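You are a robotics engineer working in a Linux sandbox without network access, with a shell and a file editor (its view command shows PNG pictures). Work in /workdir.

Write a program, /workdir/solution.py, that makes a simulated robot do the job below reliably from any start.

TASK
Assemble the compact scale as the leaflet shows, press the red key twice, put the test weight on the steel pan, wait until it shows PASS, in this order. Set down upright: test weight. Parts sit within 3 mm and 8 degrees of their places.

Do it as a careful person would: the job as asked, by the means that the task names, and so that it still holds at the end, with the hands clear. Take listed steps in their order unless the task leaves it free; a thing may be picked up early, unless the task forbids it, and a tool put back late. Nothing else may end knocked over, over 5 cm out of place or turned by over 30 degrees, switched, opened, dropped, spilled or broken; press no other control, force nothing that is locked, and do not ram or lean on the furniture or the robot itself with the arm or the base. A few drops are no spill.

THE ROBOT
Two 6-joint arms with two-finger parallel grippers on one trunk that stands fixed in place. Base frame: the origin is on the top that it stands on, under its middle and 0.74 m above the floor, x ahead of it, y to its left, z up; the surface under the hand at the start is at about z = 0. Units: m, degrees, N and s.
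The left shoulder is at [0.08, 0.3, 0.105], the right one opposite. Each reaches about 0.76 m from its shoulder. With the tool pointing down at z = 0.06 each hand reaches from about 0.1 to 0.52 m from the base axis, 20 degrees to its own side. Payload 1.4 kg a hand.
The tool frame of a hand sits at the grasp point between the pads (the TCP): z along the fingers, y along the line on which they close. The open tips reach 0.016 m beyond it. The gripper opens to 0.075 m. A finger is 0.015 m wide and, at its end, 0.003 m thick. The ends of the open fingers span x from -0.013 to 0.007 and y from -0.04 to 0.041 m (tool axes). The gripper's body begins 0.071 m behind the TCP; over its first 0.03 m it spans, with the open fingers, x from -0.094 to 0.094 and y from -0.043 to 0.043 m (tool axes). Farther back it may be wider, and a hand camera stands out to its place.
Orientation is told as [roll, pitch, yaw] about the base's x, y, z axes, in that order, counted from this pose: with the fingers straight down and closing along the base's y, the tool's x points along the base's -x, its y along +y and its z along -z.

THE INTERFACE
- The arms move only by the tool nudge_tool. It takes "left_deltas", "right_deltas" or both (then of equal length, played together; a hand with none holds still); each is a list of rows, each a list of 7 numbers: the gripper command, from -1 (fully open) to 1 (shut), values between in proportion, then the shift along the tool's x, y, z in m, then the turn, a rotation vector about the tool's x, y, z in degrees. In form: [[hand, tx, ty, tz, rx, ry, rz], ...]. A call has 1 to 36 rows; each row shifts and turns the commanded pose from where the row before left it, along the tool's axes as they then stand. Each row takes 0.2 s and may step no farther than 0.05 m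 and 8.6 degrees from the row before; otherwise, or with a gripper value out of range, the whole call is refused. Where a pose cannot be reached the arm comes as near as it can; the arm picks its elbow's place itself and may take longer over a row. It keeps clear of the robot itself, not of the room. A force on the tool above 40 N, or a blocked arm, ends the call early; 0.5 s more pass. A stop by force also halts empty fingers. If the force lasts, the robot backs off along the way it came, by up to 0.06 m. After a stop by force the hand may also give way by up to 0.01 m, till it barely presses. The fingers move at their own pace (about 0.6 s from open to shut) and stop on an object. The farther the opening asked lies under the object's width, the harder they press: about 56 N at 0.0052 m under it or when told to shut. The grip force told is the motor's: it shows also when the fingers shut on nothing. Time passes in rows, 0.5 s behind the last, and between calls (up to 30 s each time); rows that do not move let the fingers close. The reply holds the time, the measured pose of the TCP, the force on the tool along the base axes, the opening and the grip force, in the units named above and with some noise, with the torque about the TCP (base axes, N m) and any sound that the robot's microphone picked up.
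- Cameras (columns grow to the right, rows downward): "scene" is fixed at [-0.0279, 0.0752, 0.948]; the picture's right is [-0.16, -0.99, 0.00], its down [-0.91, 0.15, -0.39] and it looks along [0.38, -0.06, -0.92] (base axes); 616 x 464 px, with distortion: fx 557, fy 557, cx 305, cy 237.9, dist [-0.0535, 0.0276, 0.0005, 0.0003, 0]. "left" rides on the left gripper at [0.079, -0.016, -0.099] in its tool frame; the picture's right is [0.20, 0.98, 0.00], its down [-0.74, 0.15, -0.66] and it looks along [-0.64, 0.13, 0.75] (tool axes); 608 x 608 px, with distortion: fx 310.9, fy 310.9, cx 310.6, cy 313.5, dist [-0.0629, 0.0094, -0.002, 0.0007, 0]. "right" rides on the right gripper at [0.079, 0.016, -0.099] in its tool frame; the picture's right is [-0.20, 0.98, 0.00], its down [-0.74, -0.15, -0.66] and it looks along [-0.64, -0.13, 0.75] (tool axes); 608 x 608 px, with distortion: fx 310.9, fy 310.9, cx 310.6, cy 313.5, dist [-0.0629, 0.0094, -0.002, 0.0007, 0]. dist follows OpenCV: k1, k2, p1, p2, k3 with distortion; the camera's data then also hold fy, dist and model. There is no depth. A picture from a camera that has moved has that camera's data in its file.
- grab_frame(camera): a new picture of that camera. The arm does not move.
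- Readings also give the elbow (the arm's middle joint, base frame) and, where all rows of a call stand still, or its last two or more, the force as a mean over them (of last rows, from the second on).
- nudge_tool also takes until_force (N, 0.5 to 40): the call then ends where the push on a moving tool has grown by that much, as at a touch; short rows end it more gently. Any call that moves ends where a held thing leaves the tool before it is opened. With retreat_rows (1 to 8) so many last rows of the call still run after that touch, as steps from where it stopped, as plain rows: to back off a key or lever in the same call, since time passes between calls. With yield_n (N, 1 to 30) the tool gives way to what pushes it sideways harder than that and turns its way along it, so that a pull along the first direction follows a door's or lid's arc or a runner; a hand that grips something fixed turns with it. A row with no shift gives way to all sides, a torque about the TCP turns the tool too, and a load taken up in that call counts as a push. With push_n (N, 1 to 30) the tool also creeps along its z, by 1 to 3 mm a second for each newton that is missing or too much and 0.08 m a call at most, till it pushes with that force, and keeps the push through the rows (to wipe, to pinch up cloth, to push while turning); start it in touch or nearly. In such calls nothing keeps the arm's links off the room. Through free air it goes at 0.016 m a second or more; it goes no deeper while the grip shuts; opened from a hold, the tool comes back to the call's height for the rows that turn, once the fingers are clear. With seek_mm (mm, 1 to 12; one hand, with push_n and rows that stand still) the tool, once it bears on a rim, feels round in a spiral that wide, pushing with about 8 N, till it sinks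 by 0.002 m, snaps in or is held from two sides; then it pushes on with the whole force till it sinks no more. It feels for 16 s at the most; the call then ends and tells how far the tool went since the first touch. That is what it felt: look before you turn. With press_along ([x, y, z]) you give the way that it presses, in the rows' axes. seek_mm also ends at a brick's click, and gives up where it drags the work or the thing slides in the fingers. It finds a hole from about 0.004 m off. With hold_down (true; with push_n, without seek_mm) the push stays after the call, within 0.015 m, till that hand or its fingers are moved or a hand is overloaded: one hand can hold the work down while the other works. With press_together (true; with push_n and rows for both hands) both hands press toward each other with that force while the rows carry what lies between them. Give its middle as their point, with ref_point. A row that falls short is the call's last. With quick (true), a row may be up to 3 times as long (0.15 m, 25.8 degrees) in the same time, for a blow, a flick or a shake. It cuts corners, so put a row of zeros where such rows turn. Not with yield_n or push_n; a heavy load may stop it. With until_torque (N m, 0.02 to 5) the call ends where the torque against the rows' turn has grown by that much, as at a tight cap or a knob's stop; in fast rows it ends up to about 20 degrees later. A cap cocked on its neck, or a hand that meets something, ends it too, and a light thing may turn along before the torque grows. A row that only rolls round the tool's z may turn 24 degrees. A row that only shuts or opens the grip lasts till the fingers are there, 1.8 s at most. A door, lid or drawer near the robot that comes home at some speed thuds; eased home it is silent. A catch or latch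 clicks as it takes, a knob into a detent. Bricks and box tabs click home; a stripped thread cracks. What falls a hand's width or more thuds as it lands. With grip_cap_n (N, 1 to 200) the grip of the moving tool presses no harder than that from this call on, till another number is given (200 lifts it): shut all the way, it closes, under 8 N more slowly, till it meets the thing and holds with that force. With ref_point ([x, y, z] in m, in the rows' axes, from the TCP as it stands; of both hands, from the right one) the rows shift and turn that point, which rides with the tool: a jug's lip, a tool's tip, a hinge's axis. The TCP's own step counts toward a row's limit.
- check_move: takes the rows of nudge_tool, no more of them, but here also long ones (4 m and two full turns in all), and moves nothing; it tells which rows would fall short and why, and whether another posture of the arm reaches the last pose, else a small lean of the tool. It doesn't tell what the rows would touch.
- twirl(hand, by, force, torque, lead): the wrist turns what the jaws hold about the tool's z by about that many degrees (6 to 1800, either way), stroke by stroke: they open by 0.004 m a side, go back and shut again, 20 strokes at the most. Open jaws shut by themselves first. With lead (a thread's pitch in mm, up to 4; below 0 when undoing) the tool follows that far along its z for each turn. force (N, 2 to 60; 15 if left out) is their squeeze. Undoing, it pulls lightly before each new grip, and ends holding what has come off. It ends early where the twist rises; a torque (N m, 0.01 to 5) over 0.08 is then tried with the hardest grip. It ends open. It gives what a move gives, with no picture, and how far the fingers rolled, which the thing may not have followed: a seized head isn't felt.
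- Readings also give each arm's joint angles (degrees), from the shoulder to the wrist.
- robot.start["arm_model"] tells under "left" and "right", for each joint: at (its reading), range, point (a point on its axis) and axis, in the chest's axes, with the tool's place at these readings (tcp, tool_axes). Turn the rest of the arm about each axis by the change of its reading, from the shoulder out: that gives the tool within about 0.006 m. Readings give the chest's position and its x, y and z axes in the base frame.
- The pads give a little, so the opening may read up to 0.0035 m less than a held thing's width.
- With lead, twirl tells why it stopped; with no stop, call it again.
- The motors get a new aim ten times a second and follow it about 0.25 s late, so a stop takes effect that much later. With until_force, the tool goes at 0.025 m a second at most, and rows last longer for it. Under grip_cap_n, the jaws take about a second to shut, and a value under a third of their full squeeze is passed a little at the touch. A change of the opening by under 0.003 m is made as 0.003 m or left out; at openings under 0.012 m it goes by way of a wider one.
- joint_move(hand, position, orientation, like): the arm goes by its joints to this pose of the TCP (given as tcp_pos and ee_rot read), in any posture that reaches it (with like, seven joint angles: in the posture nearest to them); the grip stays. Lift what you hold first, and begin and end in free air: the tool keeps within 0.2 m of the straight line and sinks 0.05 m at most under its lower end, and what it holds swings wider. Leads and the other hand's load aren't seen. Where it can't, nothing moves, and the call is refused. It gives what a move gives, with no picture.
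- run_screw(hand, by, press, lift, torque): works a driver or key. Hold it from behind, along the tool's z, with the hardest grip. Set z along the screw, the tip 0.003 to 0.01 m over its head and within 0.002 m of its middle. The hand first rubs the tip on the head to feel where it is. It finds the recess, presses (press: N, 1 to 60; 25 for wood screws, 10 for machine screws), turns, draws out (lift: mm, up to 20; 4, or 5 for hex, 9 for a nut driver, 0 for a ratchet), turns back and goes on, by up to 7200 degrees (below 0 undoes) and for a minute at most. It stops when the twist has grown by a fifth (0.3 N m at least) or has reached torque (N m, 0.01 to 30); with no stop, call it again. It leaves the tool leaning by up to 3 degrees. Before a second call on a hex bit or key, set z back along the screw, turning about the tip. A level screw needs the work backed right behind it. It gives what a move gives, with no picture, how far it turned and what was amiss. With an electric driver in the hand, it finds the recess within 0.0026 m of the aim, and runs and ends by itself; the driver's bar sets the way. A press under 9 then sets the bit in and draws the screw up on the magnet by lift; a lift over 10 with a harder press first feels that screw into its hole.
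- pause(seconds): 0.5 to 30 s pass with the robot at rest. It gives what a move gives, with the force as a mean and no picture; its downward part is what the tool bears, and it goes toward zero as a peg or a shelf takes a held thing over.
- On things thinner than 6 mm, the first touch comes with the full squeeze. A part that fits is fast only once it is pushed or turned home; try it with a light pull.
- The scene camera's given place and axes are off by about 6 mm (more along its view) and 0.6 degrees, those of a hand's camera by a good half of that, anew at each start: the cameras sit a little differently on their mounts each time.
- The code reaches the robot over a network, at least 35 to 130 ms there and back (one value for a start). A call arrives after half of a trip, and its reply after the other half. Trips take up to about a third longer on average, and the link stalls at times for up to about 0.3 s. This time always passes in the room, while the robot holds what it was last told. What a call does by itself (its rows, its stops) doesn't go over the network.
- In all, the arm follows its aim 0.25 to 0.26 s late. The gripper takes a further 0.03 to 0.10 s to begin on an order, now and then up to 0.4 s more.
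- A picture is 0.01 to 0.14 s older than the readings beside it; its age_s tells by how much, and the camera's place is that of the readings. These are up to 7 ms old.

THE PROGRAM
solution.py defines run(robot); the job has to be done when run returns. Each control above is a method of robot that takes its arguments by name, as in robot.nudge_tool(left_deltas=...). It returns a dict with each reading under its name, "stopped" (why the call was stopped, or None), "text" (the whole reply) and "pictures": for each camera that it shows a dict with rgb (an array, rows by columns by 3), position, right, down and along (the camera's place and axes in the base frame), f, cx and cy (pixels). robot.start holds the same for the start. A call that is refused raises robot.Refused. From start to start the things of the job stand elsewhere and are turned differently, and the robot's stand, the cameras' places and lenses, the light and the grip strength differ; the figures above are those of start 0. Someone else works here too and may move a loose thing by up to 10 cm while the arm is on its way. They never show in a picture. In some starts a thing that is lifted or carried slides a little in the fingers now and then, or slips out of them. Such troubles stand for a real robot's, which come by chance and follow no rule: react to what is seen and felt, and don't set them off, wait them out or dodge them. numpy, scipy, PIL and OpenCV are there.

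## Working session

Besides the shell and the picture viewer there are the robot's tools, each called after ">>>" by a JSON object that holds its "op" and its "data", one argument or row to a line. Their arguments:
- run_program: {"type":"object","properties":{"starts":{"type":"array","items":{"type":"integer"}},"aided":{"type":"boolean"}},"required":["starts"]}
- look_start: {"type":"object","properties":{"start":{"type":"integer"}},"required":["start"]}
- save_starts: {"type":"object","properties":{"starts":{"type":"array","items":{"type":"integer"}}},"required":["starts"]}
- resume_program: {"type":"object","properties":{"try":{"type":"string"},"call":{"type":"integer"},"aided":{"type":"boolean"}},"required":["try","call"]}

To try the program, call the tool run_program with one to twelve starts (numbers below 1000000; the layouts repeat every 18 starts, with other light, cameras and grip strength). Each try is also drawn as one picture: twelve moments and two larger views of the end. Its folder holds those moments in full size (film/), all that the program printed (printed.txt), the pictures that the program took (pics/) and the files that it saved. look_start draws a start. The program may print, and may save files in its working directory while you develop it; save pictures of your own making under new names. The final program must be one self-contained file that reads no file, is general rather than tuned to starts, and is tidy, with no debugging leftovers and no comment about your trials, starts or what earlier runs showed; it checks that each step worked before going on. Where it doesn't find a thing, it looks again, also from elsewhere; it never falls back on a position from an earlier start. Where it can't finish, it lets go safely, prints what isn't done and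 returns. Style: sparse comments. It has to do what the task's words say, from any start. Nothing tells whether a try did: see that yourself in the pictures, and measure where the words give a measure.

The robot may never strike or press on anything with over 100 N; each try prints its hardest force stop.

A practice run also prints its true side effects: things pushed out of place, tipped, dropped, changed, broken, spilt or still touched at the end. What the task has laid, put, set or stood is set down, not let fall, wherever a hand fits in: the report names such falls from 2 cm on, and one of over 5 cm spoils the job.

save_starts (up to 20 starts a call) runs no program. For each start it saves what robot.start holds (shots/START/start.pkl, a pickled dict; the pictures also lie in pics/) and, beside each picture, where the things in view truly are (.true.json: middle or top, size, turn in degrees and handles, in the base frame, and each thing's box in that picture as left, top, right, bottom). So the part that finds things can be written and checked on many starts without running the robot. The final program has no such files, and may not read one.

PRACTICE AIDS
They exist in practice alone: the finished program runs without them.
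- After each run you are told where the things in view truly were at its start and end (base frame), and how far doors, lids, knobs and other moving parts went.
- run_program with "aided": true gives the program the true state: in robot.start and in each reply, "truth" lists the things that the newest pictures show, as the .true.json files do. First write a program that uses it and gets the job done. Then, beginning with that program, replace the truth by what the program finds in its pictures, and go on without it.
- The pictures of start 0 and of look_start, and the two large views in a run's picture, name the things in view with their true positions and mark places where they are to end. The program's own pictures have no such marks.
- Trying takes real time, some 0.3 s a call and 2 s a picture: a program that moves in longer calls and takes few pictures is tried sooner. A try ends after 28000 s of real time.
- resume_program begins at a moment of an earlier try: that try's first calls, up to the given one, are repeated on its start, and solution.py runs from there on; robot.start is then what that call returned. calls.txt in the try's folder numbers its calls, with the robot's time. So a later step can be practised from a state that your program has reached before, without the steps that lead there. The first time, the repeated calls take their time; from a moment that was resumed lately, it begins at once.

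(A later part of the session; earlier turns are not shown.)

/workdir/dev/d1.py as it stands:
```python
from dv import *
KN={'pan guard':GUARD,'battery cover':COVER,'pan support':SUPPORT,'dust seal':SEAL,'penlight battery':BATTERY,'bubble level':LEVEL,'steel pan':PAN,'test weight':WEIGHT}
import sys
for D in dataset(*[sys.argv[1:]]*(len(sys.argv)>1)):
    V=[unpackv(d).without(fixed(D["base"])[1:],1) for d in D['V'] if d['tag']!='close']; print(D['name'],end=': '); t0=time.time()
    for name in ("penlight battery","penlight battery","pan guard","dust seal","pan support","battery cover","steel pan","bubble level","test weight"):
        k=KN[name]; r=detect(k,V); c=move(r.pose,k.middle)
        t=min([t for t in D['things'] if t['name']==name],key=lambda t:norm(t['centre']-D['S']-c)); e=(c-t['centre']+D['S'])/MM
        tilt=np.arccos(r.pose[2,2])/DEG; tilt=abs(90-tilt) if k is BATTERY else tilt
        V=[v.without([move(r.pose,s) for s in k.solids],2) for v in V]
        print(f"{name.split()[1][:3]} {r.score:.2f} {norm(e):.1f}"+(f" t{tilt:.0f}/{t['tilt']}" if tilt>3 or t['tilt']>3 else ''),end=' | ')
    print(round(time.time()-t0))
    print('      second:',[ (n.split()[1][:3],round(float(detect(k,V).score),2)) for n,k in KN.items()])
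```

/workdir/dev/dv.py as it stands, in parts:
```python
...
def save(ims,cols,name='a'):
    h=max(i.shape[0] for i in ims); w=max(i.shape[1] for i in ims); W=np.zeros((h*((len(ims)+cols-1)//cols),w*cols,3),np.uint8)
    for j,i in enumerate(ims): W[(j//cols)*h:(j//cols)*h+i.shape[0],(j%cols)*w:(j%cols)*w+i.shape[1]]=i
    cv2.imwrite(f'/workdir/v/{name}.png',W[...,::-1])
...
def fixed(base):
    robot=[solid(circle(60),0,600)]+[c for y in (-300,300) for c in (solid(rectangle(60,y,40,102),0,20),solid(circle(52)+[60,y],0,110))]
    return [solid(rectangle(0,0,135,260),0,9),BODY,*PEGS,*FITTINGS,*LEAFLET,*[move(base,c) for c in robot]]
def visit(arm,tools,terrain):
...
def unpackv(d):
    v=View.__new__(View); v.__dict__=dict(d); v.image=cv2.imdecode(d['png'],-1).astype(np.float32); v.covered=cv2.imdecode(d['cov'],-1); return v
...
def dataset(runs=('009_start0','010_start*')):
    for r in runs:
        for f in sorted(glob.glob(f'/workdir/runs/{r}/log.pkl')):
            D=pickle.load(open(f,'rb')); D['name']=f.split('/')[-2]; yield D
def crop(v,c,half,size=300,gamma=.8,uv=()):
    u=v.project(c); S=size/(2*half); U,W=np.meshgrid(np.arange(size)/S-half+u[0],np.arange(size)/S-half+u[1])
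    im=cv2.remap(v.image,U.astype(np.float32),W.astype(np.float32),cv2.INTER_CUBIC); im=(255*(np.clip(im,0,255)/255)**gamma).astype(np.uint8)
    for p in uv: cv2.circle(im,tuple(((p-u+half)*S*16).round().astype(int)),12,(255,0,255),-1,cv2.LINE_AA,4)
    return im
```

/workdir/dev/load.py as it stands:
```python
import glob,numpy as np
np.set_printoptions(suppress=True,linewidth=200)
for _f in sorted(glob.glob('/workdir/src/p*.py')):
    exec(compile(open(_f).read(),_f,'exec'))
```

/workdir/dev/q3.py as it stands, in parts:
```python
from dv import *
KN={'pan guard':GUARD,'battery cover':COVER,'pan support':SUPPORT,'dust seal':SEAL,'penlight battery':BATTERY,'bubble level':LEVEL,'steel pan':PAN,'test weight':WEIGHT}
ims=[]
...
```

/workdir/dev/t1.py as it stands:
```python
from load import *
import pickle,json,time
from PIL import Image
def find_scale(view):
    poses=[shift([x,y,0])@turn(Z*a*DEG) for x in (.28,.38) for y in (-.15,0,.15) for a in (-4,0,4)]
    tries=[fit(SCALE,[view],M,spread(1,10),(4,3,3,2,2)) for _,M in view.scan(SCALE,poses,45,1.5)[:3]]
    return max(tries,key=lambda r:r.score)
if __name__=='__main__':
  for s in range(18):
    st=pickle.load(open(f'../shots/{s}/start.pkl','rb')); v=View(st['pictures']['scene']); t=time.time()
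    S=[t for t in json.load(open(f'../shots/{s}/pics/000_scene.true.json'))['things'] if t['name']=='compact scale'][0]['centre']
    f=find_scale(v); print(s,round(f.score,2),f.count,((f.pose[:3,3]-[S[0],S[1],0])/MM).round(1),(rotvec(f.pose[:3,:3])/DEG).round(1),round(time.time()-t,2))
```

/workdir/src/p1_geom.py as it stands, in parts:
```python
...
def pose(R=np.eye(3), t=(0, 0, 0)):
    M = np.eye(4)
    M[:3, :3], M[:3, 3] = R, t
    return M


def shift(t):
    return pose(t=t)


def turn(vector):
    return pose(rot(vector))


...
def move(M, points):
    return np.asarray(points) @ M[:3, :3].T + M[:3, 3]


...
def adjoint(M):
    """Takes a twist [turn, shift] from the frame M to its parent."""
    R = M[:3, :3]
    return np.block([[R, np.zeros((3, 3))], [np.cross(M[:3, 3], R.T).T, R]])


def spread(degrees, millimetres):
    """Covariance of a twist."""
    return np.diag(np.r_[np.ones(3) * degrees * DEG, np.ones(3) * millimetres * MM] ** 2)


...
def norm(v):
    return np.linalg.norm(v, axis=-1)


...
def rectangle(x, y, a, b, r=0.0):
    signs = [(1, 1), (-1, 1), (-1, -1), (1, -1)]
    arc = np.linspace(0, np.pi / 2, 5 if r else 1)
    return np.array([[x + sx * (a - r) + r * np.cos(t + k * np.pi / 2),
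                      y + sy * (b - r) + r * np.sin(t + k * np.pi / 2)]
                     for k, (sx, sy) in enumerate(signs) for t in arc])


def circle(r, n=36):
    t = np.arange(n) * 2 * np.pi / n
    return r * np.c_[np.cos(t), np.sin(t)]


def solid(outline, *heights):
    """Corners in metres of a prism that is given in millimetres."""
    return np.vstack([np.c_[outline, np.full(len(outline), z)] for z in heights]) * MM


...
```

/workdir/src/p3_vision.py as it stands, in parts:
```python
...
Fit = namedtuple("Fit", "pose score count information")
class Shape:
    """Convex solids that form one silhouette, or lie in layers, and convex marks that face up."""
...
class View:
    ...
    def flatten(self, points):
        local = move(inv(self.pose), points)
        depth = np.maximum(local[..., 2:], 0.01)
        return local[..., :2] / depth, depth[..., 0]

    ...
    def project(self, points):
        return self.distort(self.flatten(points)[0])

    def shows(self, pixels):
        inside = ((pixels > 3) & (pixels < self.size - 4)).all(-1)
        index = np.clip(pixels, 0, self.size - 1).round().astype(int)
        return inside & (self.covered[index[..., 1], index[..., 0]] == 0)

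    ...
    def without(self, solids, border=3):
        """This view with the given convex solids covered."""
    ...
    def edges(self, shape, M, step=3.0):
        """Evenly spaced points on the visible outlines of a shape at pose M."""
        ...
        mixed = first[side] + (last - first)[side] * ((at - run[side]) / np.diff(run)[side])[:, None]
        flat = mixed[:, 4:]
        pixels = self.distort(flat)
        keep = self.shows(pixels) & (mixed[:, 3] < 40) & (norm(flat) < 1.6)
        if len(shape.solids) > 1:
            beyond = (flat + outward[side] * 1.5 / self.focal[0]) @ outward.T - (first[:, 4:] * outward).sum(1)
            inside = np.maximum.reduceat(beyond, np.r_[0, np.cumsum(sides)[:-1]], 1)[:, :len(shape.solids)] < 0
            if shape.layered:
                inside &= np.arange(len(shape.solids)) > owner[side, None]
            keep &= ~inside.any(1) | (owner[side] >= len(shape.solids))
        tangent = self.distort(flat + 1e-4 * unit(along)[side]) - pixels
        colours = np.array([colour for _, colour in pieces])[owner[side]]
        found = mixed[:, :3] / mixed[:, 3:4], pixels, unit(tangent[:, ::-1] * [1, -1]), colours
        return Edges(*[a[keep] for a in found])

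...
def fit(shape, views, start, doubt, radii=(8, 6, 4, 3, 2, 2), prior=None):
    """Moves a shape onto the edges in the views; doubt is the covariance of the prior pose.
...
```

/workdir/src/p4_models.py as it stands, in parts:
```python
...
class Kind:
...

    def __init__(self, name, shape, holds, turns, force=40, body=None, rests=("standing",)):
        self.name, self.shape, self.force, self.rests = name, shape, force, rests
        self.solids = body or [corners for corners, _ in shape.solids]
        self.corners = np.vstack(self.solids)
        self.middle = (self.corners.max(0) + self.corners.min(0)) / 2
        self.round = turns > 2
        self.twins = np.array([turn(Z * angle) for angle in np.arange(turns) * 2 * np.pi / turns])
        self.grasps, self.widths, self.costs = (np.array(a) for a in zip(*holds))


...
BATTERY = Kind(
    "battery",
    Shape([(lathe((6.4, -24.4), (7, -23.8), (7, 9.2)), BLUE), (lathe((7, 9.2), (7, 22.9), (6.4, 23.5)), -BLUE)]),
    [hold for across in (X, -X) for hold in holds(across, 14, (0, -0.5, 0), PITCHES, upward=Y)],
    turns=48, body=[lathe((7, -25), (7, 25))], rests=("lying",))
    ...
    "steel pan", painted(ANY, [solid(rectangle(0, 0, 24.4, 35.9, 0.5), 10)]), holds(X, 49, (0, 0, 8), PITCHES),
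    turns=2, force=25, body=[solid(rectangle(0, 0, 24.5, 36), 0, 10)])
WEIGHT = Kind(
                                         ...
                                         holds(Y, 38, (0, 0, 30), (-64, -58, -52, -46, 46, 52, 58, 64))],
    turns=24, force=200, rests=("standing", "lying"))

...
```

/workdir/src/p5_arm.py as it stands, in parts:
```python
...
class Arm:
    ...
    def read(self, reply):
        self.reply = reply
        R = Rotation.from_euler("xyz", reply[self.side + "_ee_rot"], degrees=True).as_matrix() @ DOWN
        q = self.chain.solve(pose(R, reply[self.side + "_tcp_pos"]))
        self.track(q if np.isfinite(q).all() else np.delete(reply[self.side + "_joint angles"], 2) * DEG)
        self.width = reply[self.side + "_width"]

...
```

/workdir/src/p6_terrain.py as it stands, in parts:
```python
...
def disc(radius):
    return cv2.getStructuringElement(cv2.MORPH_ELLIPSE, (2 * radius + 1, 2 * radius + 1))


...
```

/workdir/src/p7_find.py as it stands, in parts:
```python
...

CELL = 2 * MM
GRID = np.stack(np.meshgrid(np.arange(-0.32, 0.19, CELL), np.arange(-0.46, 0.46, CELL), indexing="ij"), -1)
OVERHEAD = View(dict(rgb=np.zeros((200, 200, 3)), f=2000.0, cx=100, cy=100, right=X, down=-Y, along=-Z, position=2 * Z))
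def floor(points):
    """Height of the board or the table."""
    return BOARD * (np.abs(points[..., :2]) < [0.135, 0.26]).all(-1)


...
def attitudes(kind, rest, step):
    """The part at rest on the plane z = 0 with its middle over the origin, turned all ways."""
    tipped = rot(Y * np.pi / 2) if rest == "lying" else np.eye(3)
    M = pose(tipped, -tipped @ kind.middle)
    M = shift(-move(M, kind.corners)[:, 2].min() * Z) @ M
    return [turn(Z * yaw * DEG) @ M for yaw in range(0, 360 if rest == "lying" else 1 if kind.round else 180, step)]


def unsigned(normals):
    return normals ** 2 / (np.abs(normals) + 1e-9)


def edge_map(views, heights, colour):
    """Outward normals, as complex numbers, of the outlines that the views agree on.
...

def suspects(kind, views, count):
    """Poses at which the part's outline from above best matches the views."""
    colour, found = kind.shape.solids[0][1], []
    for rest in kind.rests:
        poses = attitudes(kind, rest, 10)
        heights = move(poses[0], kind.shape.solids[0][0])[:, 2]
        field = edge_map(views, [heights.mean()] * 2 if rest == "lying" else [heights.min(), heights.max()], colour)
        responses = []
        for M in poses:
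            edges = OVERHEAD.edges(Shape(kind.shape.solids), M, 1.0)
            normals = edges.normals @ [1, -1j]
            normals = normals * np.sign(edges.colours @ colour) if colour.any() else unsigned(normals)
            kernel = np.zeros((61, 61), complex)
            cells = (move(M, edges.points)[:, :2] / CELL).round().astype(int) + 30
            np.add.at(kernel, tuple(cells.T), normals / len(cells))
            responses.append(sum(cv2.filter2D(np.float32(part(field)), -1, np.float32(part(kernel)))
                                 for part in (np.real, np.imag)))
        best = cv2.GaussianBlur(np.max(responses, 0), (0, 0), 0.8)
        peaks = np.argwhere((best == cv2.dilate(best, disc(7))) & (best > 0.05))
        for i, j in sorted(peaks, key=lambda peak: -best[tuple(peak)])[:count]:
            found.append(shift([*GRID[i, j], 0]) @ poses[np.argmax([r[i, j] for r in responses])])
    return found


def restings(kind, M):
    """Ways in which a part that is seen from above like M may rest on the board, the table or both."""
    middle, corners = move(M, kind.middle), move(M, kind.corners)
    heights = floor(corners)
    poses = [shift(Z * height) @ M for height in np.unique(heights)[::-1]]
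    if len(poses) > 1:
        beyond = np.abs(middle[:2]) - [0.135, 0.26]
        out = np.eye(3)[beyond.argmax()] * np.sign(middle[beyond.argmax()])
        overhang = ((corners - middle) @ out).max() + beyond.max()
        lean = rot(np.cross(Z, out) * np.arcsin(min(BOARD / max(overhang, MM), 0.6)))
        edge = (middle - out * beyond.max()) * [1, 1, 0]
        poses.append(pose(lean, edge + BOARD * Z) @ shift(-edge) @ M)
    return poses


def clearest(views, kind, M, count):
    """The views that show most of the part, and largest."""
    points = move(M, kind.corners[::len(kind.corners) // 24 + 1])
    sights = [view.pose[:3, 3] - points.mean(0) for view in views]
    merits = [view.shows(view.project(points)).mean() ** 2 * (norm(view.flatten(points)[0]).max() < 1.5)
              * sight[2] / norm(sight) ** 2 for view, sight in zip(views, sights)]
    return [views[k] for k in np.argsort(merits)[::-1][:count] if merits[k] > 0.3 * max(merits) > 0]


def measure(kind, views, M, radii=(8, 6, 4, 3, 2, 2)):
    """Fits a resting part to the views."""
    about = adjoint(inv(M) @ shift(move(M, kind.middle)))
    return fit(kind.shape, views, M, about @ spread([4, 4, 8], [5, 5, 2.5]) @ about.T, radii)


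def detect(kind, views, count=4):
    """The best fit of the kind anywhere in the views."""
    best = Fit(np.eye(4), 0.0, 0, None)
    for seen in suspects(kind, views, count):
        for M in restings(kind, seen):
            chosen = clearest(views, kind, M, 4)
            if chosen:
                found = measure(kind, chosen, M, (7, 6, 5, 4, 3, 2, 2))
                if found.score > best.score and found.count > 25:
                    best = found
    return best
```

View /workdir/v/a.png

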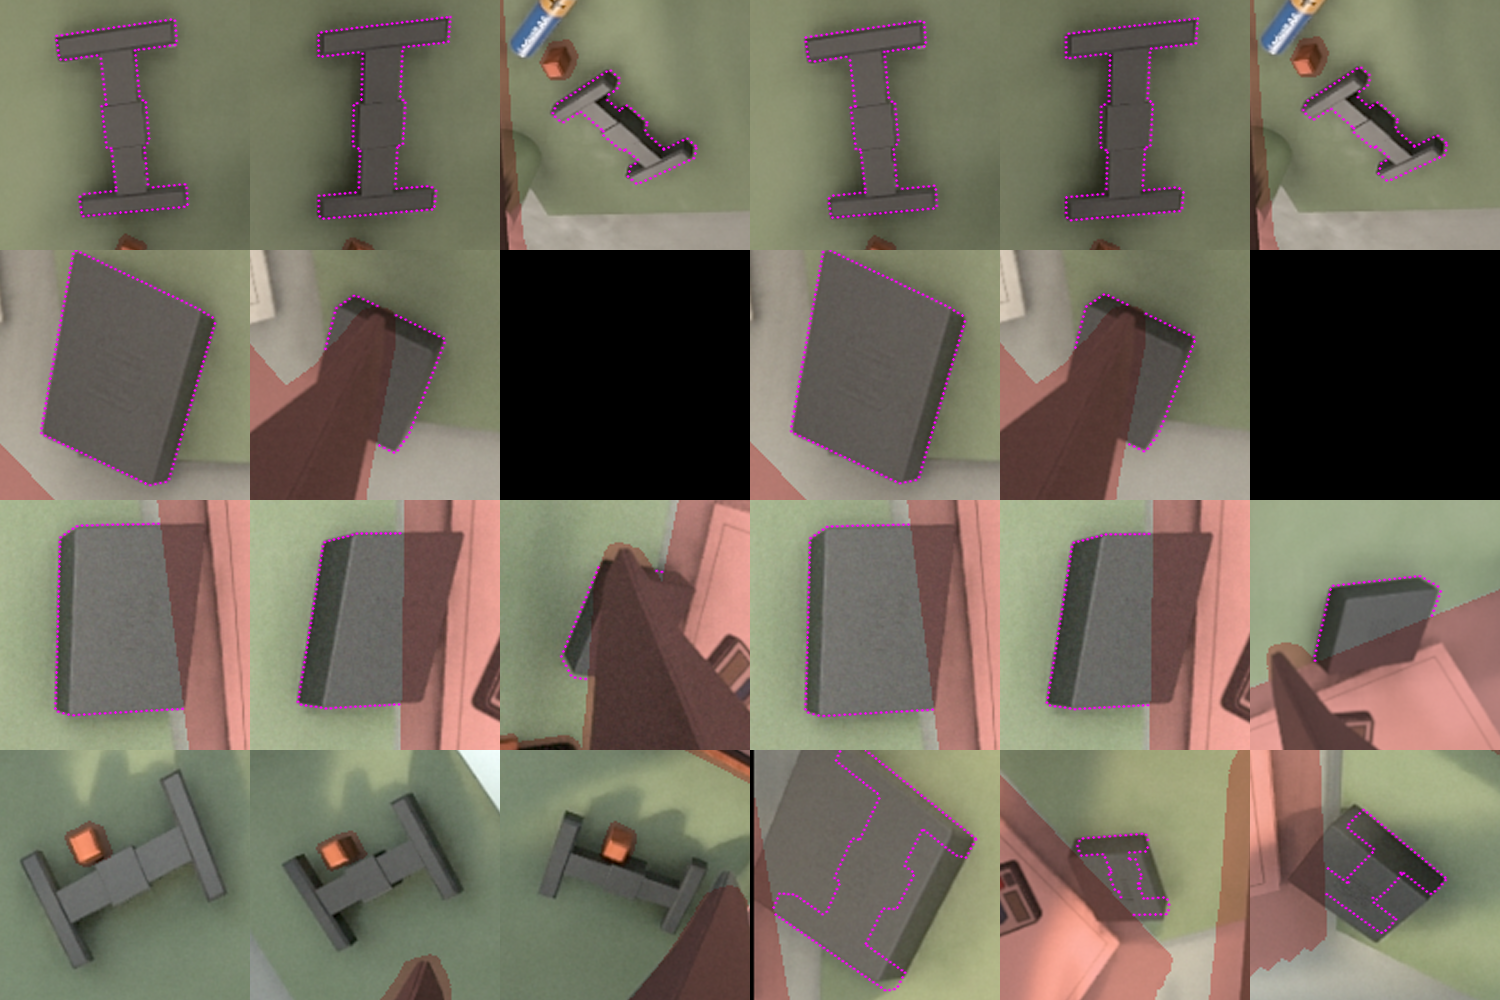

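```bash
cd /workdir; sed -i 's/^DARK = .*/DARK = np.array([0.2, -1.4, 0.3])/' src/p3_vision.py; sed -i 's/np.arange(-0.32, 0.19, CELL)/np.arange(-0.32, 0.165, CELL)/' src/p7_find.py
python3 - <<'E'
s=open('/workdir/dev/dv.py').read()
s=s.replace("*FITTINGS,*LEAFLET,*[move(base,c) for c in robot]]","*FITTINGS,*[move(base,c) for c in robot],*LEAFLET]")
open('/workdir/dev/dv.py','w').write(s)
s=open('/workdir/dev/d1.py').read()
s=s.replace('fixed(D["base"])[1:]','fixed(D["base"])[1:-len(LEAFLET)]')
open('/workdir/dev/d1.py','w').write(s)
E
cd dev; python3 d1.py
```

```text
009_start0: bat 0.87 0.9 | bat 0.81 0.9 | gua 0.91 0.6 t13/13 | sea 0.63 0.8 t10/0 | sup 0.77 1.2 | cov 0.96 1.1 | pan 0.99 2.3 | lev 0.91 0.2 | wei 0.52 13.9 t93/90 | 21
      second: [('gua', 0.0), ('cov', 0.23), ('sup', 0.66), ('sea', 0.0), ('bat', 0.22), ('lev', 0.0), ('pan', 0.46), ('wei', 0.13)]
010_start11: bat 0.82 1.3 | bat 0.59 0.7 t2/146 | gua 0.91 2.0 t12/12 | sea 0.92 1.4 | sup 0.84 1.3 | cov 0.96 0.8 | pan 0.99 0.8 | lev 0.84 0.6 | wei 0.59 1.6 | 25
      second: [('gua', 0.0), ('cov', 0.49), ('sup', 0.25), ('sea', 0.0), ('bat', 0.21), ('lev', 0.34), ('pan', 0.48), ('wei', 0.13)]
010_start14: bat 0.84 0.9 | bat 0.83 0.6 | gua 0.93 1.8 | sea 0.88 0.5 | sup 0.81 1.9 | cov 0.94 0.7 | pan 1.00 0.2 | lev 0.85 0.5 | wei 0.64 1.1 | 24
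      second: [('gua', 0.0), ('cov', 0.25), ('sup', 0.24), ('sea', 0.0), ('bat', 0.27), ('lev', 0.21), ('pan', 0.56), ('wei', 0.18)]
010_start15: bat 0.84 3.5 | bat 0.61 0.4 | gua 0.95 1.8 t13/13 | sea 0.88 3.2 | sup 0.78 1.2 t11/12 | cov 1.00 3.8 | pan 0.94 0.6 | lev 0.63 1.6 | wei 0.62 1.5 | 23
      second: [('gua', 0.0), ('cov', 0.28), ('sup', 0.42), ('sea', 0.0), ('bat', 0.35), ('lev', 0.0), ('pan', 0.39), ('wei', 0.36)]
010_start4: bat 0.86 0.7 | bat 0.79 0.9 | gua 0.90 1.2 t9/9 | sea 0.93 0.3 t28/29 | sup 0.73 1.3 | cov 0.97 0.4 | pan 0.97 1.1 | lev 0.84 0.6 t3/0 | wei 0.20 334.5 t6/90 | 23
      second: [('gua', 0.0), ('cov', 0.2), ('sup', 0.21), ('sea', 0.0), ('bat', 0.27), ('lev', 0.41), ('pan', 0.51), ('wei', 0.42)]
010_start5: bat 0.85 1.5 t0/146 | bat 0.83 0.7 | gua 0.94 1.7 | sea 0.88 1.1 t21/23 | sup 0.82 1.9 | cov 0.95 1.7 t10/10 | pan 0.99 1.4 | lev 0.34 2.2 t90/90 | wei 0.68 0.9 | 21
      second: [('gua', 0.0), ('cov', 0.85), ('sup', 0.23), ('sea', 0.0), ('bat', 0.3), ('lev', 0.25), ('pan', 0.77), ('wei', 0.43)]
010_start6: bat 0.86 0.6 | bat 0.73 1.0 t15/15 | gua 0.94 1.5 | sea 0.79 0.8 | sup 0.86 1.9 t11/11 | cov 0.96 1.0 | pan 0.98 0.5 | lev 0.43 2.9 t88/90 | wei 0.66 1.1 | 21
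      second: [('gua', 0.0), ('cov', 0.25), ('sup', 0.29), ('sea', 0.0), ('bat', 0.18), ('lev', 0.28), ('pan', 0.5), ('wei', 0.27)]
```

```bash
cd /workdir/dev; cat > q4.py <<'E'
from dv import *
KN={'pan guard':GUARD,'battery cover':COVER,'pan support':SUPPORT,'dust seal':SEAL,'penlight battery':BATTERY,'bubble level':LEVEL,'steel pan':PAN,'test weight':WEIGHT}
ims=[]
for run,name,half in (('009_start0','test weight',85),('010_start4','test weight',85),('010_start5','bubble level',30),('010_start6','bubble level',30)):
    D=next(dataset([run])); k=KN[name]
    A=[unpackv(d).without(fixed(D['base'])[1:-len(LEAFLET)],1) for d in D['V']]
    V=[v for v in A if v.tag!='close']
    t=[t for t in D['things'] if t['name']==name][0]; c=t['centre']-D['S']; print(run,name,(c/MM).round(),t)
    cands=[shift(c*[1,1,0]+floor(c)*Z)@M for M in attitudes(k,'lying',10)]
    C=[v for v in A if v.tag=='close' and v.thing['name']==name]
    ch=clearest(V,k,cands[0],4)
    rs=[measure(k,ch,M) for M in cands]; print(np.round([r.score for r in rs],2))
    r=max(rs,key=lambda r:r.score); print(((move(r.pose,k.middle)-c)/MM).round(1),r.pose[:3,2].round(2))
    rs=[measure(k,C,M) for M in cands]; print(np.round([r.score for r in rs],2))
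    r2=max(rs,key=lambda r:r.score); print(((move(r2.pose,k.middle)-c)/MM).round(1),r2.pose[:3,2].round(2))
    for j in range(4):
        if j<len(ch): v=ch[j]; ims.append(crop(v,c,half*.7,250,.7,v.edges(k.shape,r.pose).pixels))
        else: ims.append(np.zeros((250,250,3),np.uint8))
    for v in C: ims.append(crop(v,c,half,250,.7,v.edges(k.shape,r2.pose).pixels))
save(ims,6)
E
python3 q4.py
```

```text
009_start0 test weight [-184. -189.   19.] {'name': 'test weight', 'centre': [0.184, -0.187, 0.019], 'size': [0.038, 0.038, 0.066], 'yaw': -88.0, 'tilt': 90, 'foot_top_z': [-0.005, 0.043]}
[0.44 0.4  0.28 0.25 0.24 0.26 0.24 0.29 0.25 0.24 0.27 0.25 0.23 0.24 0.31 0.31 0.35 0.56 0.54 0.55 0.35 0.32 0.27 0.25 0.25 0.25 0.25 0.27 0.27 0.24 0.22 0.25 0.22 0.26 0.33 0.46]
[-1.5 -1.9 -3.2] [-1.   -0.    0.04]
[0.35 0.37 0.26 0.19 0.16 0.18 0.2  0.17 0.16 0.24 0.2  0.17 0.19 0.2  0.21 0.2  0.27 0.55 0.61 0.62 0.32 0.23 0.2  0.21 0.2  0.19 0.21 0.26 0.2  0.2  0.19 0.2  0.19 0.2  0.21 0.28]
[-1.9 -0.3  0.3] [-1.   -0.03 -0.01]
010_start4 test weight [ -82. -315.   19.] {'name': 'test weight', 'centre': [0.286, -0.313, 0.019], 'size': [0.038, 0.038, 0.066], 'yaw': 178.0, 'tilt': 90, 'foot_top_z': [-0.002, 0.04]}
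[0.19 0.18 0.19 0.22 0.2  0.19 0.23 0.31 0.35 0.37 0.3  0.24 0.18 0.2  0.18 0.21 0.22 0.19 0.22 0.2  0.22 0.19 0.21 0.2  0.27 0.37 0.38 0.44 0.41 0.23 0.25 0.2  0.2  0.2  0.23 0.19]
[-1.5 -5.3 -5.7] [-0.01 -1.    0.04]
[0.22 0.15 0.17 0.18 0.21 0.19 0.15 0.19 0.25 0.39 0.31 0.21 0.18 0.2  0.17 0.16 0.17 0.2  0.16 0.15 0.16 0.14 0.16 0.18 0.2  0.27 0.6  0.62 0.45 0.23 0.21 0.15 0.14 0.16 0.12 0.2 ]
[-0.5 -1.2  0.2] [-0.03 -1.    0.  ]
010_start5 bubble level [-154.  -84.    8.] {'name': 'bubble level', 'centre': [0.164, -0.082, 0.008], 'size': [0.016, 0.016, 0.015], 'yaw': -88.0, 'tilt': 90, 'foot_top_z': [-0.003, 0.019]}
[0.65 0.64 0.64 0.64 0.62 0.25 0.23 0.28 0.29 0.29 0.35 0.28 0.25 0.25 0.83 0.84 0.86 0.89 0.93 0.92 0.91 0.91 0.91 0.32 0.26 0.31 0.35 0.33 0.38 0.3  0.27 0.25 0.57 0.6  0.6  0.61]
[-0.7  0.1  0.6] [-1.   -0.04 -0.  ]
[0.77 0.77 0.76 0.75 0.23 0.21 0.15 0.36 0.38 0.38 0.4  0.4  0.17 0.16 0.28 0.95 0.95 0.96 0.96 0.95 0.95 0.95 0.26 0.24 0.18 0.38 0.39 0.39 0.49 0.51 0.23 0.24 0.26 0.93 0.78 0.77]
[-1.4  0.2  2.9] [-1.   -0.02  0.02]
010_start6 bubble level [-149.   95.    8.] {'name': 'bubble level', 'centre': [0.169, 0.097, 0.008], 'size': [0.016, 0.016, 0.015], 'yaw': -88.0, 'tilt': 90, 'foot_top_z': [-0.002, 0.017]}
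[0.56 0.55 0.53 0.53 0.44 0.22 0.28 0.35 0.39 0.36 0.37 0.27 0.33 0.23 0.36 0.83 0.83 0.84 0.84 0.85 0.8  0.8  0.53 0.25 0.29 0.33 0.34 0.31 0.31 0.31 0.23 0.25 0.25 0.55 0.56 0.57]
[-1.   0.5 -0.5] [-1.   -0.04 -0.  ]
[0.79 0.79 0.78 0.79 0.24 0.23 0.24 0.39 0.39 0.4  0.42 0.43 0.31 0.2  0.24 0.96 0.97 0.97 0.97 0.97 0.95 0.95 0.25 0.15 0.16 0.4  0.37 0.4  0.41 0.41 0.41 0.19 0.21 0.55 0.79 0.79]
[-1.8  0.2  1.8] [-1.   -0.02  0.  ]
```

View /workdir/v/a.png

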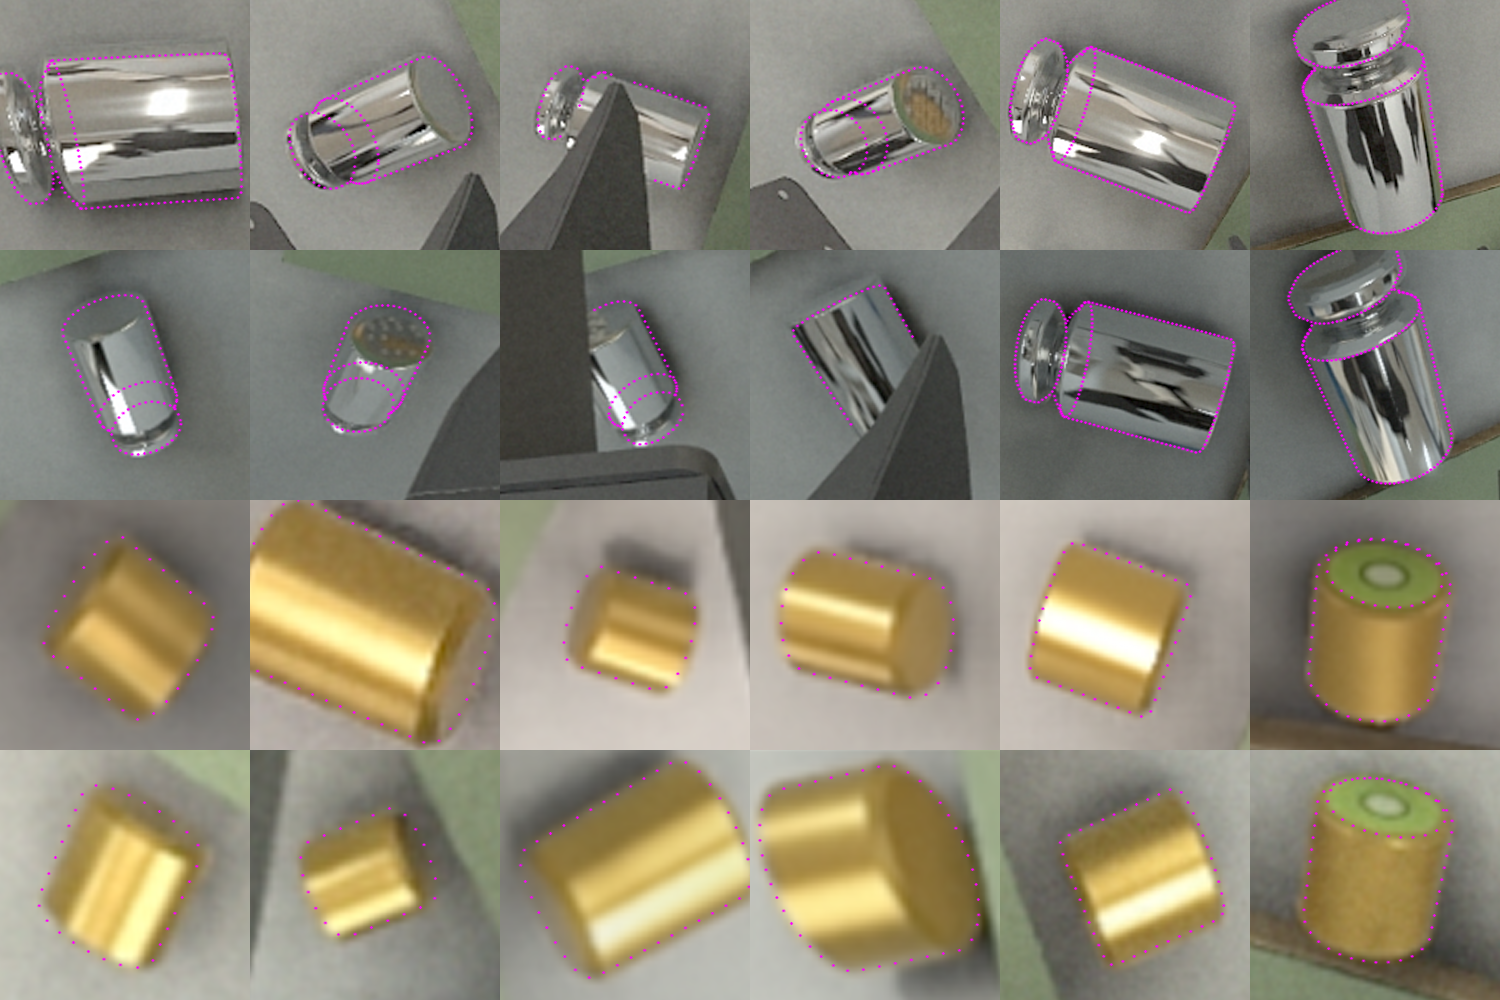

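```bash
cd /workdir; python3 - <<'E'
s=open('src/p3_vision.py').read()
s=s.replace('''                inside &= np.arange(len(shape.solids)) > owner[side, None]
''','''                distances = np.array([abs(eye[2] - corners[:, 2].mean()) for corners, _ in pieces])
                inside &= distances < distances[owner[side], None]
''')
open('src/p3_vision.py','w').write(s)
s=open('src/p7_find.py').read()
a=s.index('def suspects'); b=s.index('def restings')
s=s[:a]+'''def template(kind, M):
    """What edge_map shows of a part at the pose M. A round mirror is streaked along its axis."""
    colour, kernel = kind.shape.solids[0][1], np.zeros((61, 61), complex)
    for slim in (1, 0.7, 0.4) if kind.round and not colour.any() else (1,):
        edges = OVERHEAD.edges(Shape([(c * [slim, slim, 1], tint) for c, tint in kind.shape.solids]), M, 1.0)
        normals = edges.normals @ [1, -1j]
        normals = normals * np.sign(edges.colours @ colour) if colour.any() else unsigned(normals)
        cells = (move(M, edges.points)[:, :2] / CELL).round().astype(int) + 30
        np.add.at(kernel, tuple(cells.T), normals / len(cells))
    return kernel


def suspects(kind, views, rest, count):
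    """Poses at which the part's outline from above best matches the views."""
    poses = attitudes(kind, rest, 10)
    heights = move(poses[0], kind.shape.solids[0][0])[:, 2]
    heights = [heights.mean()] * 2 if rest == "lying" else [heights.min(), heights.max()]
    field = edge_map(views, heights, kind.shape.solids[0][1])
    responses = np.array([sum(cv2.filter2D(np.float32(part(field)), -1, np.float32(part(kernel)))
                              for part in (np.real, np.imag)) for kernel in (template(kind, M) for M in poses)])
    best = cv2.GaussianBlur(responses.max(0), (0, 0), 0.8)
    peaks = np.argwhere((best == cv2.dilate(best, disc(5))) & (best > 0.05))
    return [shift([*GRID[i, j], 0]) @ poses[responses[:, i, j].argmax()]
            for i, j in sorted(peaks, key=lambda peak: -best[tuple(peak)])[:count]]


'''+s[b:]
a=s.index('def clearest')
s=s[:a]+'''def clearest(views, kind, M, count):
    """The views that show most of the part, and largest."""
    points = move(M, kind.corners[::len(kind.corners) // 24 + 1])
    shown = np.array([view.shows(view.project(points)).mean() * (norm(view.flatten(points)[0]).max() < 1.5)
                      for view in views])
    sights = np.array([view.pose[:3, 3] for view in views]) - points.mean(0)
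    merits = shown ** 2 * sights[:, 2] / norm(sights) ** 2 * (shown.max() > 0.55)
    return [views[k] for k in np.argsort(-merits)[:count] if merits[k] > 0.3 * merits.max()]


def measure(kind, views, M, radii=(8, 6, 5, 4, 3, 2, 2)):
    """Fits a resting part to the views."""
    about = adjoint(inv(M) @ shift(move(M, kind.middle)))
    return fit(kind.shape, views, M, about @ spread([4, 4, 8], [5, 5, 2.5]) @ about.T, radii)


def detect(kind, views, count=4):
    """The best fit of the kind anywhere in the views."""
    best = Fit(np.eye(4), 0.0, 0, None)
    for rest in kind.rests:
        for seen in suspects(kind, views, rest, count):
            middle = move(seen, kind.middle)
            for quarter in range(4 if rest == "lying" and kind is not BATTERY else 1):
                for M in restings(kind, shift(middle) @ turn(Z * quarter * np.pi / 2) @ shift(-middle) @ seen):
                    found = measure(kind, clearest(views, kind, M, 4), M)
                    if found.score > best.score and found.count > 25:
                        best = found
            if best.score > kind.sure:
                return best
    return best
'''
open('src/p7_find.py','w').write(s)
s=open('src/p4_models.py').read()
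s=s.replace('''body=None, rests=("standing",)):
        self.name, self.shape, self.force, self.rests = name, shape, force, rests
''','''body=None, rests=("standing",), sure=0.75):
        self.name, self.shape, self.force, self.rests, self.sure = name, shape, force, rests, sure
''').replace('force=200, rests=("standing", "lying"))','force=200, rests=("standing", "lying"), sure=0.55)').replace('turns=2, force=25, body=[solid(rectangle(0, 0, 24.5, 36), 0, 10)])','turns=2, force=25, body=[solid(rectangle(0, 0, 24.5, 36), 0, 10)], sure=0.85)')
open('src/p4_models.py','w').write(s)
E
cd dev; python3 d1.py
```

```text
009_start0: bat 0.81 0.9 | bat 0.87 0.9 | gua 0.91 0.6 t13/13 | sea 0.61 0.8 t10/0 | sup 0.77 1.2 | cov 0.96 1.1 | pan 0.99 2.3 | lev 0.91 0.6 | wei 0.51 13.9 t92/90 | 23
      second: [('gua', 0.0), ('cov', 0.23), ('sup', 0.1), ('sea', 0.0), ('bat', 0.25), ('lev', 0.27), ('pan', 0.46), ('wei', 0.34)]
010_start11: bat 0.82 1.3 | bat 0.59 0.7 t2/146 | gua 0.91 2.0 t12/12 | sea 0.93 1.4 | sup 0.84 1.3 | cov 0.96 0.8 | pan 0.99 0.8 | lev 0.84 0.6 | wei 0.28 525.7 t94/0 | 22
      second: [('gua', 0.0), ('cov', 0.19), ('sup', 0.29), ('sea', 0.0), ('bat', 0.21), ('lev', 0.38), ('pan', 0.48), ('wei', 0.2)]
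010_start14: bat 0.83 0.6 | bat 0.84 0.9 | gua 0.94 1.8 | sea 0.89 0.5 | sup 0.81 1.9 | cov 0.94 0.7 | pan 1.00 0.2 | lev 0.85 0.5 | wei 0.64 1.1 | 15
      second: [('gua', 0.0), ('cov', 0.16), ('sup', 0.08), ('sea', 0.0), ('bat', 0.27), ('lev', 0.24), ('pan', 0.41), ('wei', 0.3)]
010_start15: bat 0.84 3.5 | bat 0.61 0.4 | gua 0.95 1.7 t13/13 | sea 0.89 3.3 | sup 0.78 1.2 t11/12 | cov 1.00 3.8 | pan 0.94 0.6 | lev 0.63 1.6 | wei 0.61 1.6 | 19
      second: [('gua', 0.0), ('cov', 0.27), ('sup', 0.31), ('sea', 0.0), ('bat', 0.2), ('lev', 0.0), ('pan', 0.4), ('wei', 0.36)]
010_start4: bat 0.86 0.7 | bat 0.79 1.0 | gua 0.90 1.2 t9/9 | sea 0.92 0.3 t28/29 | sup 0.73 1.3 | cov 0.97 0.4 | pan 0.97 1.1 | lev 0.83 0.6 t3/0 | wei 0.31 6.4 t98/90 | 21
      second: [('gua', 0.0), ('cov', 0.19), ('sup', 0.14), ('sea', 0.0), ('bat', 0.28), ('lev', 0.43), ('pan', 0.52), ('wei', 0.25)]
010_start5: bat 0.85 1.5 t0/146 | bat 0.83 0.7 | gua 0.94 1.7 | sea 0.89 1.1 t21/23 | sup 0.82 1.9 | cov 0.95 1.7 t10/10 | pan 0.99 1.4 | lev 0.83 0.9 t91/90 | wei 0.67 0.9 | 17
      second: [('gua', 0.0), ('cov', 0.85), ('sup', 0.17), ('sea', 0.0), ('bat', 0.3), ('lev', 0.36), ('pan', 0.77), ('wei', 0.21)]
010_start6: bat 0.86 0.6 | bat 0.73 1.0 t15/15 | gua 0.94 1.5 | sea 0.79 0.8 | sup 0.86 1.9 t11/11 | cov 0.96 1.0 | pan 0.98 0.5 | lev 0.78 0.7 t91/90 | wei 0.69 1.1 | 17
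      second: [('gua', 0.0), ('cov', 0.24), ('sup', 0.24), ('sea', 0.0), ('bat', 0.18), ('lev', 0.35), ('pan', 0.51), ('wei', 0.32)]
```

```bash
cd /workdir; python3 - <<'E'
s=open('src/p7_find.py').read()
s=s.replace("if kind.round and not colour.any() else (1,):","if abs(M[2, 2]) < 0.5 and not colour.any() else (1,):").replace("A round mirror is streaked along its axis.","A lying mirror shows streaks along its axis.")
a=s.index('def detect')
s=s[:a]+'''def polish(kind, views, M):
    """Fits a resting part to the views, and where that is poor tries the neighbourhood too."""
    best, before = measure(kind, views, M), 0.0
    while before + 0.03 < best.score < SURE:
        before, middle = best.score, move(best.pose, kind.middle)
        steps = [shift([*step, 0]) for step in circle(9 * MM, 8)]
        if "lying" in kind.rests:
            steps.append(shift(middle) @ turn(Z * np.pi) @ shift(-middle))
        best = max([best] + [measure(kind, views, step @ best.pose) for step in steps], key=merit)
    return best


def merit(found):
    return found.score * min(1.0, found.count / 40)


def detect(kind, views, count=4):
    """The best fit of the kind anywhere in the views, or None."""
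    results = []
    for rest in kind.rests:
        for seen in suspects(kind, views, rest, count):
            middle = move(seen, kind.middle)
            for quarter in range(4 if rest == "lying" and kind is not BATTERY else 1):
                for M in restings(kind, shift(middle) @ turn(Z * quarter * np.pi / 2) @ shift(-middle) @ seen):
                    results.append(measure(kind, clearest(views, kind, M, 4), M))
            if max(map(merit, results)) > SURE:
                break
        results.sort(key=merit, reverse=True)
        if results and merit(results[0]) > SURE:
            return results[0]
    best = max((polish(kind, clearest(views, kind, r.pose, 4), r.pose) for r in results[:3]), key=merit, default=None)
    return best if best and merit(best) > kind.least else None
'''
s=s.replace("CELL = 2 * MM\n","SURE = 0.8\nCELL = 2 * MM\n")
open('src/p7_find.py','w').write(s)
s=open('src/p4_models.py').read()
s=s.replace("sure=0.75","least=0.55").replace("self.sure = name, shape, force, rests, sure","self.least = name, shape, force, rests, least").replace("sure=0.55","least=0.4").replace("sure=0.85","least=0.65")
open('src/p4_models.py','w').write(s)
s=open('dev/d1.py').read()
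s=s.replace("k=KN[name]; r=detect(k,V);","k=KN[name]; r=detect(k,V)\n        if r is None: print(name,'NONE',end=' | '); continue\n       ").replace("round(float(detect(k,V).score),2)) for n,k in KN.items()]","round(float(r.score),2)) for n,k in KN.items() if (r:=detect(k,V))]")
open('dev/d1.py','w').write(s)
E
cd dev; python3 d1.py
```

```text
009_start0: bat 0.81 0.9 | bat 0.87 0.9 | gua 0.91 0.6 t13/13 | sea 0.76 0.8 t3/0 | sup 0.77 1.2 | cov 0.96 1.1 | pan 0.99 2.3 | lev 0.91 0.6 | wei 0.68 0.8 t94/90 | 26
      second: []
010_start11: bat 0.82 1.3 | bat 0.61 0.8 t2/146 | gua 0.91 2.0 t12/12 | sea 0.93 1.4 | sup 0.84 1.3 | cov 0.96 0.8 | pan 0.99 0.8 | lev 0.84 0.6 | wei 0.59 1.6 | 23
      second: [('cov', 0.56), ('wei', 0.41)]
010_start14: bat 0.83 0.6 | bat 0.84 0.9 | gua 0.94 1.8 | sea 0.89 0.5 | sup 0.81 1.9 | cov 0.94 0.7 | pan 1.00 0.2 | lev 0.85 0.5 | wei 0.65 1.1 | 19
      second: []
010_start15: bat 0.84 3.5 | bat 0.61 0.4 | gua 0.95 1.7 t13/13 | sea 0.89 3.3 | sup 0.78 1.3 t12/12 | cov 1.00 3.8 | pan 0.94 0.6 | lev 0.64 1.6 | wei 0.64 1.6 | 23
      second: [('wei', 0.46)]
010_start4: bat 0.86 0.7 | bat 0.79 1.0 | gua 0.90 1.2 t9/9 | sea 0.92 0.3 t28/29 | sup 0.73 1.3 | cov 0.97 0.4 | pan 0.97 1.1 | lev 0.83 0.6 t3/0 | wei 0.73 1.0 t90/90 | 22
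      second: []
010_start5: bat 0.85 1.5 t0/146 | bat 0.83 0.7 | gua 0.94 1.7 | sea 0.89 1.1 t21/23 | sup 0.82 1.9 | cov 0.95 1.7 t10/10 | pan 0.99 1.4 | lev 0.83 0.9 t91/90 | wei 0.68 0.9 | 20
      second: [('cov', 0.85), ('pan', 0.77)]
010_start6: bat 0.86 0.6 | bat 0.72 1.1 t15/15 | gua 0.94 1.5 | sea 0.80 0.8 | sup 0.86 1.9 t11/11 | cov 0.96 1.0 | pan 0.98 0.5 | lev 0.87 0.9 t91/90 | wei 0.69 1.2 | 23
      second: []
```

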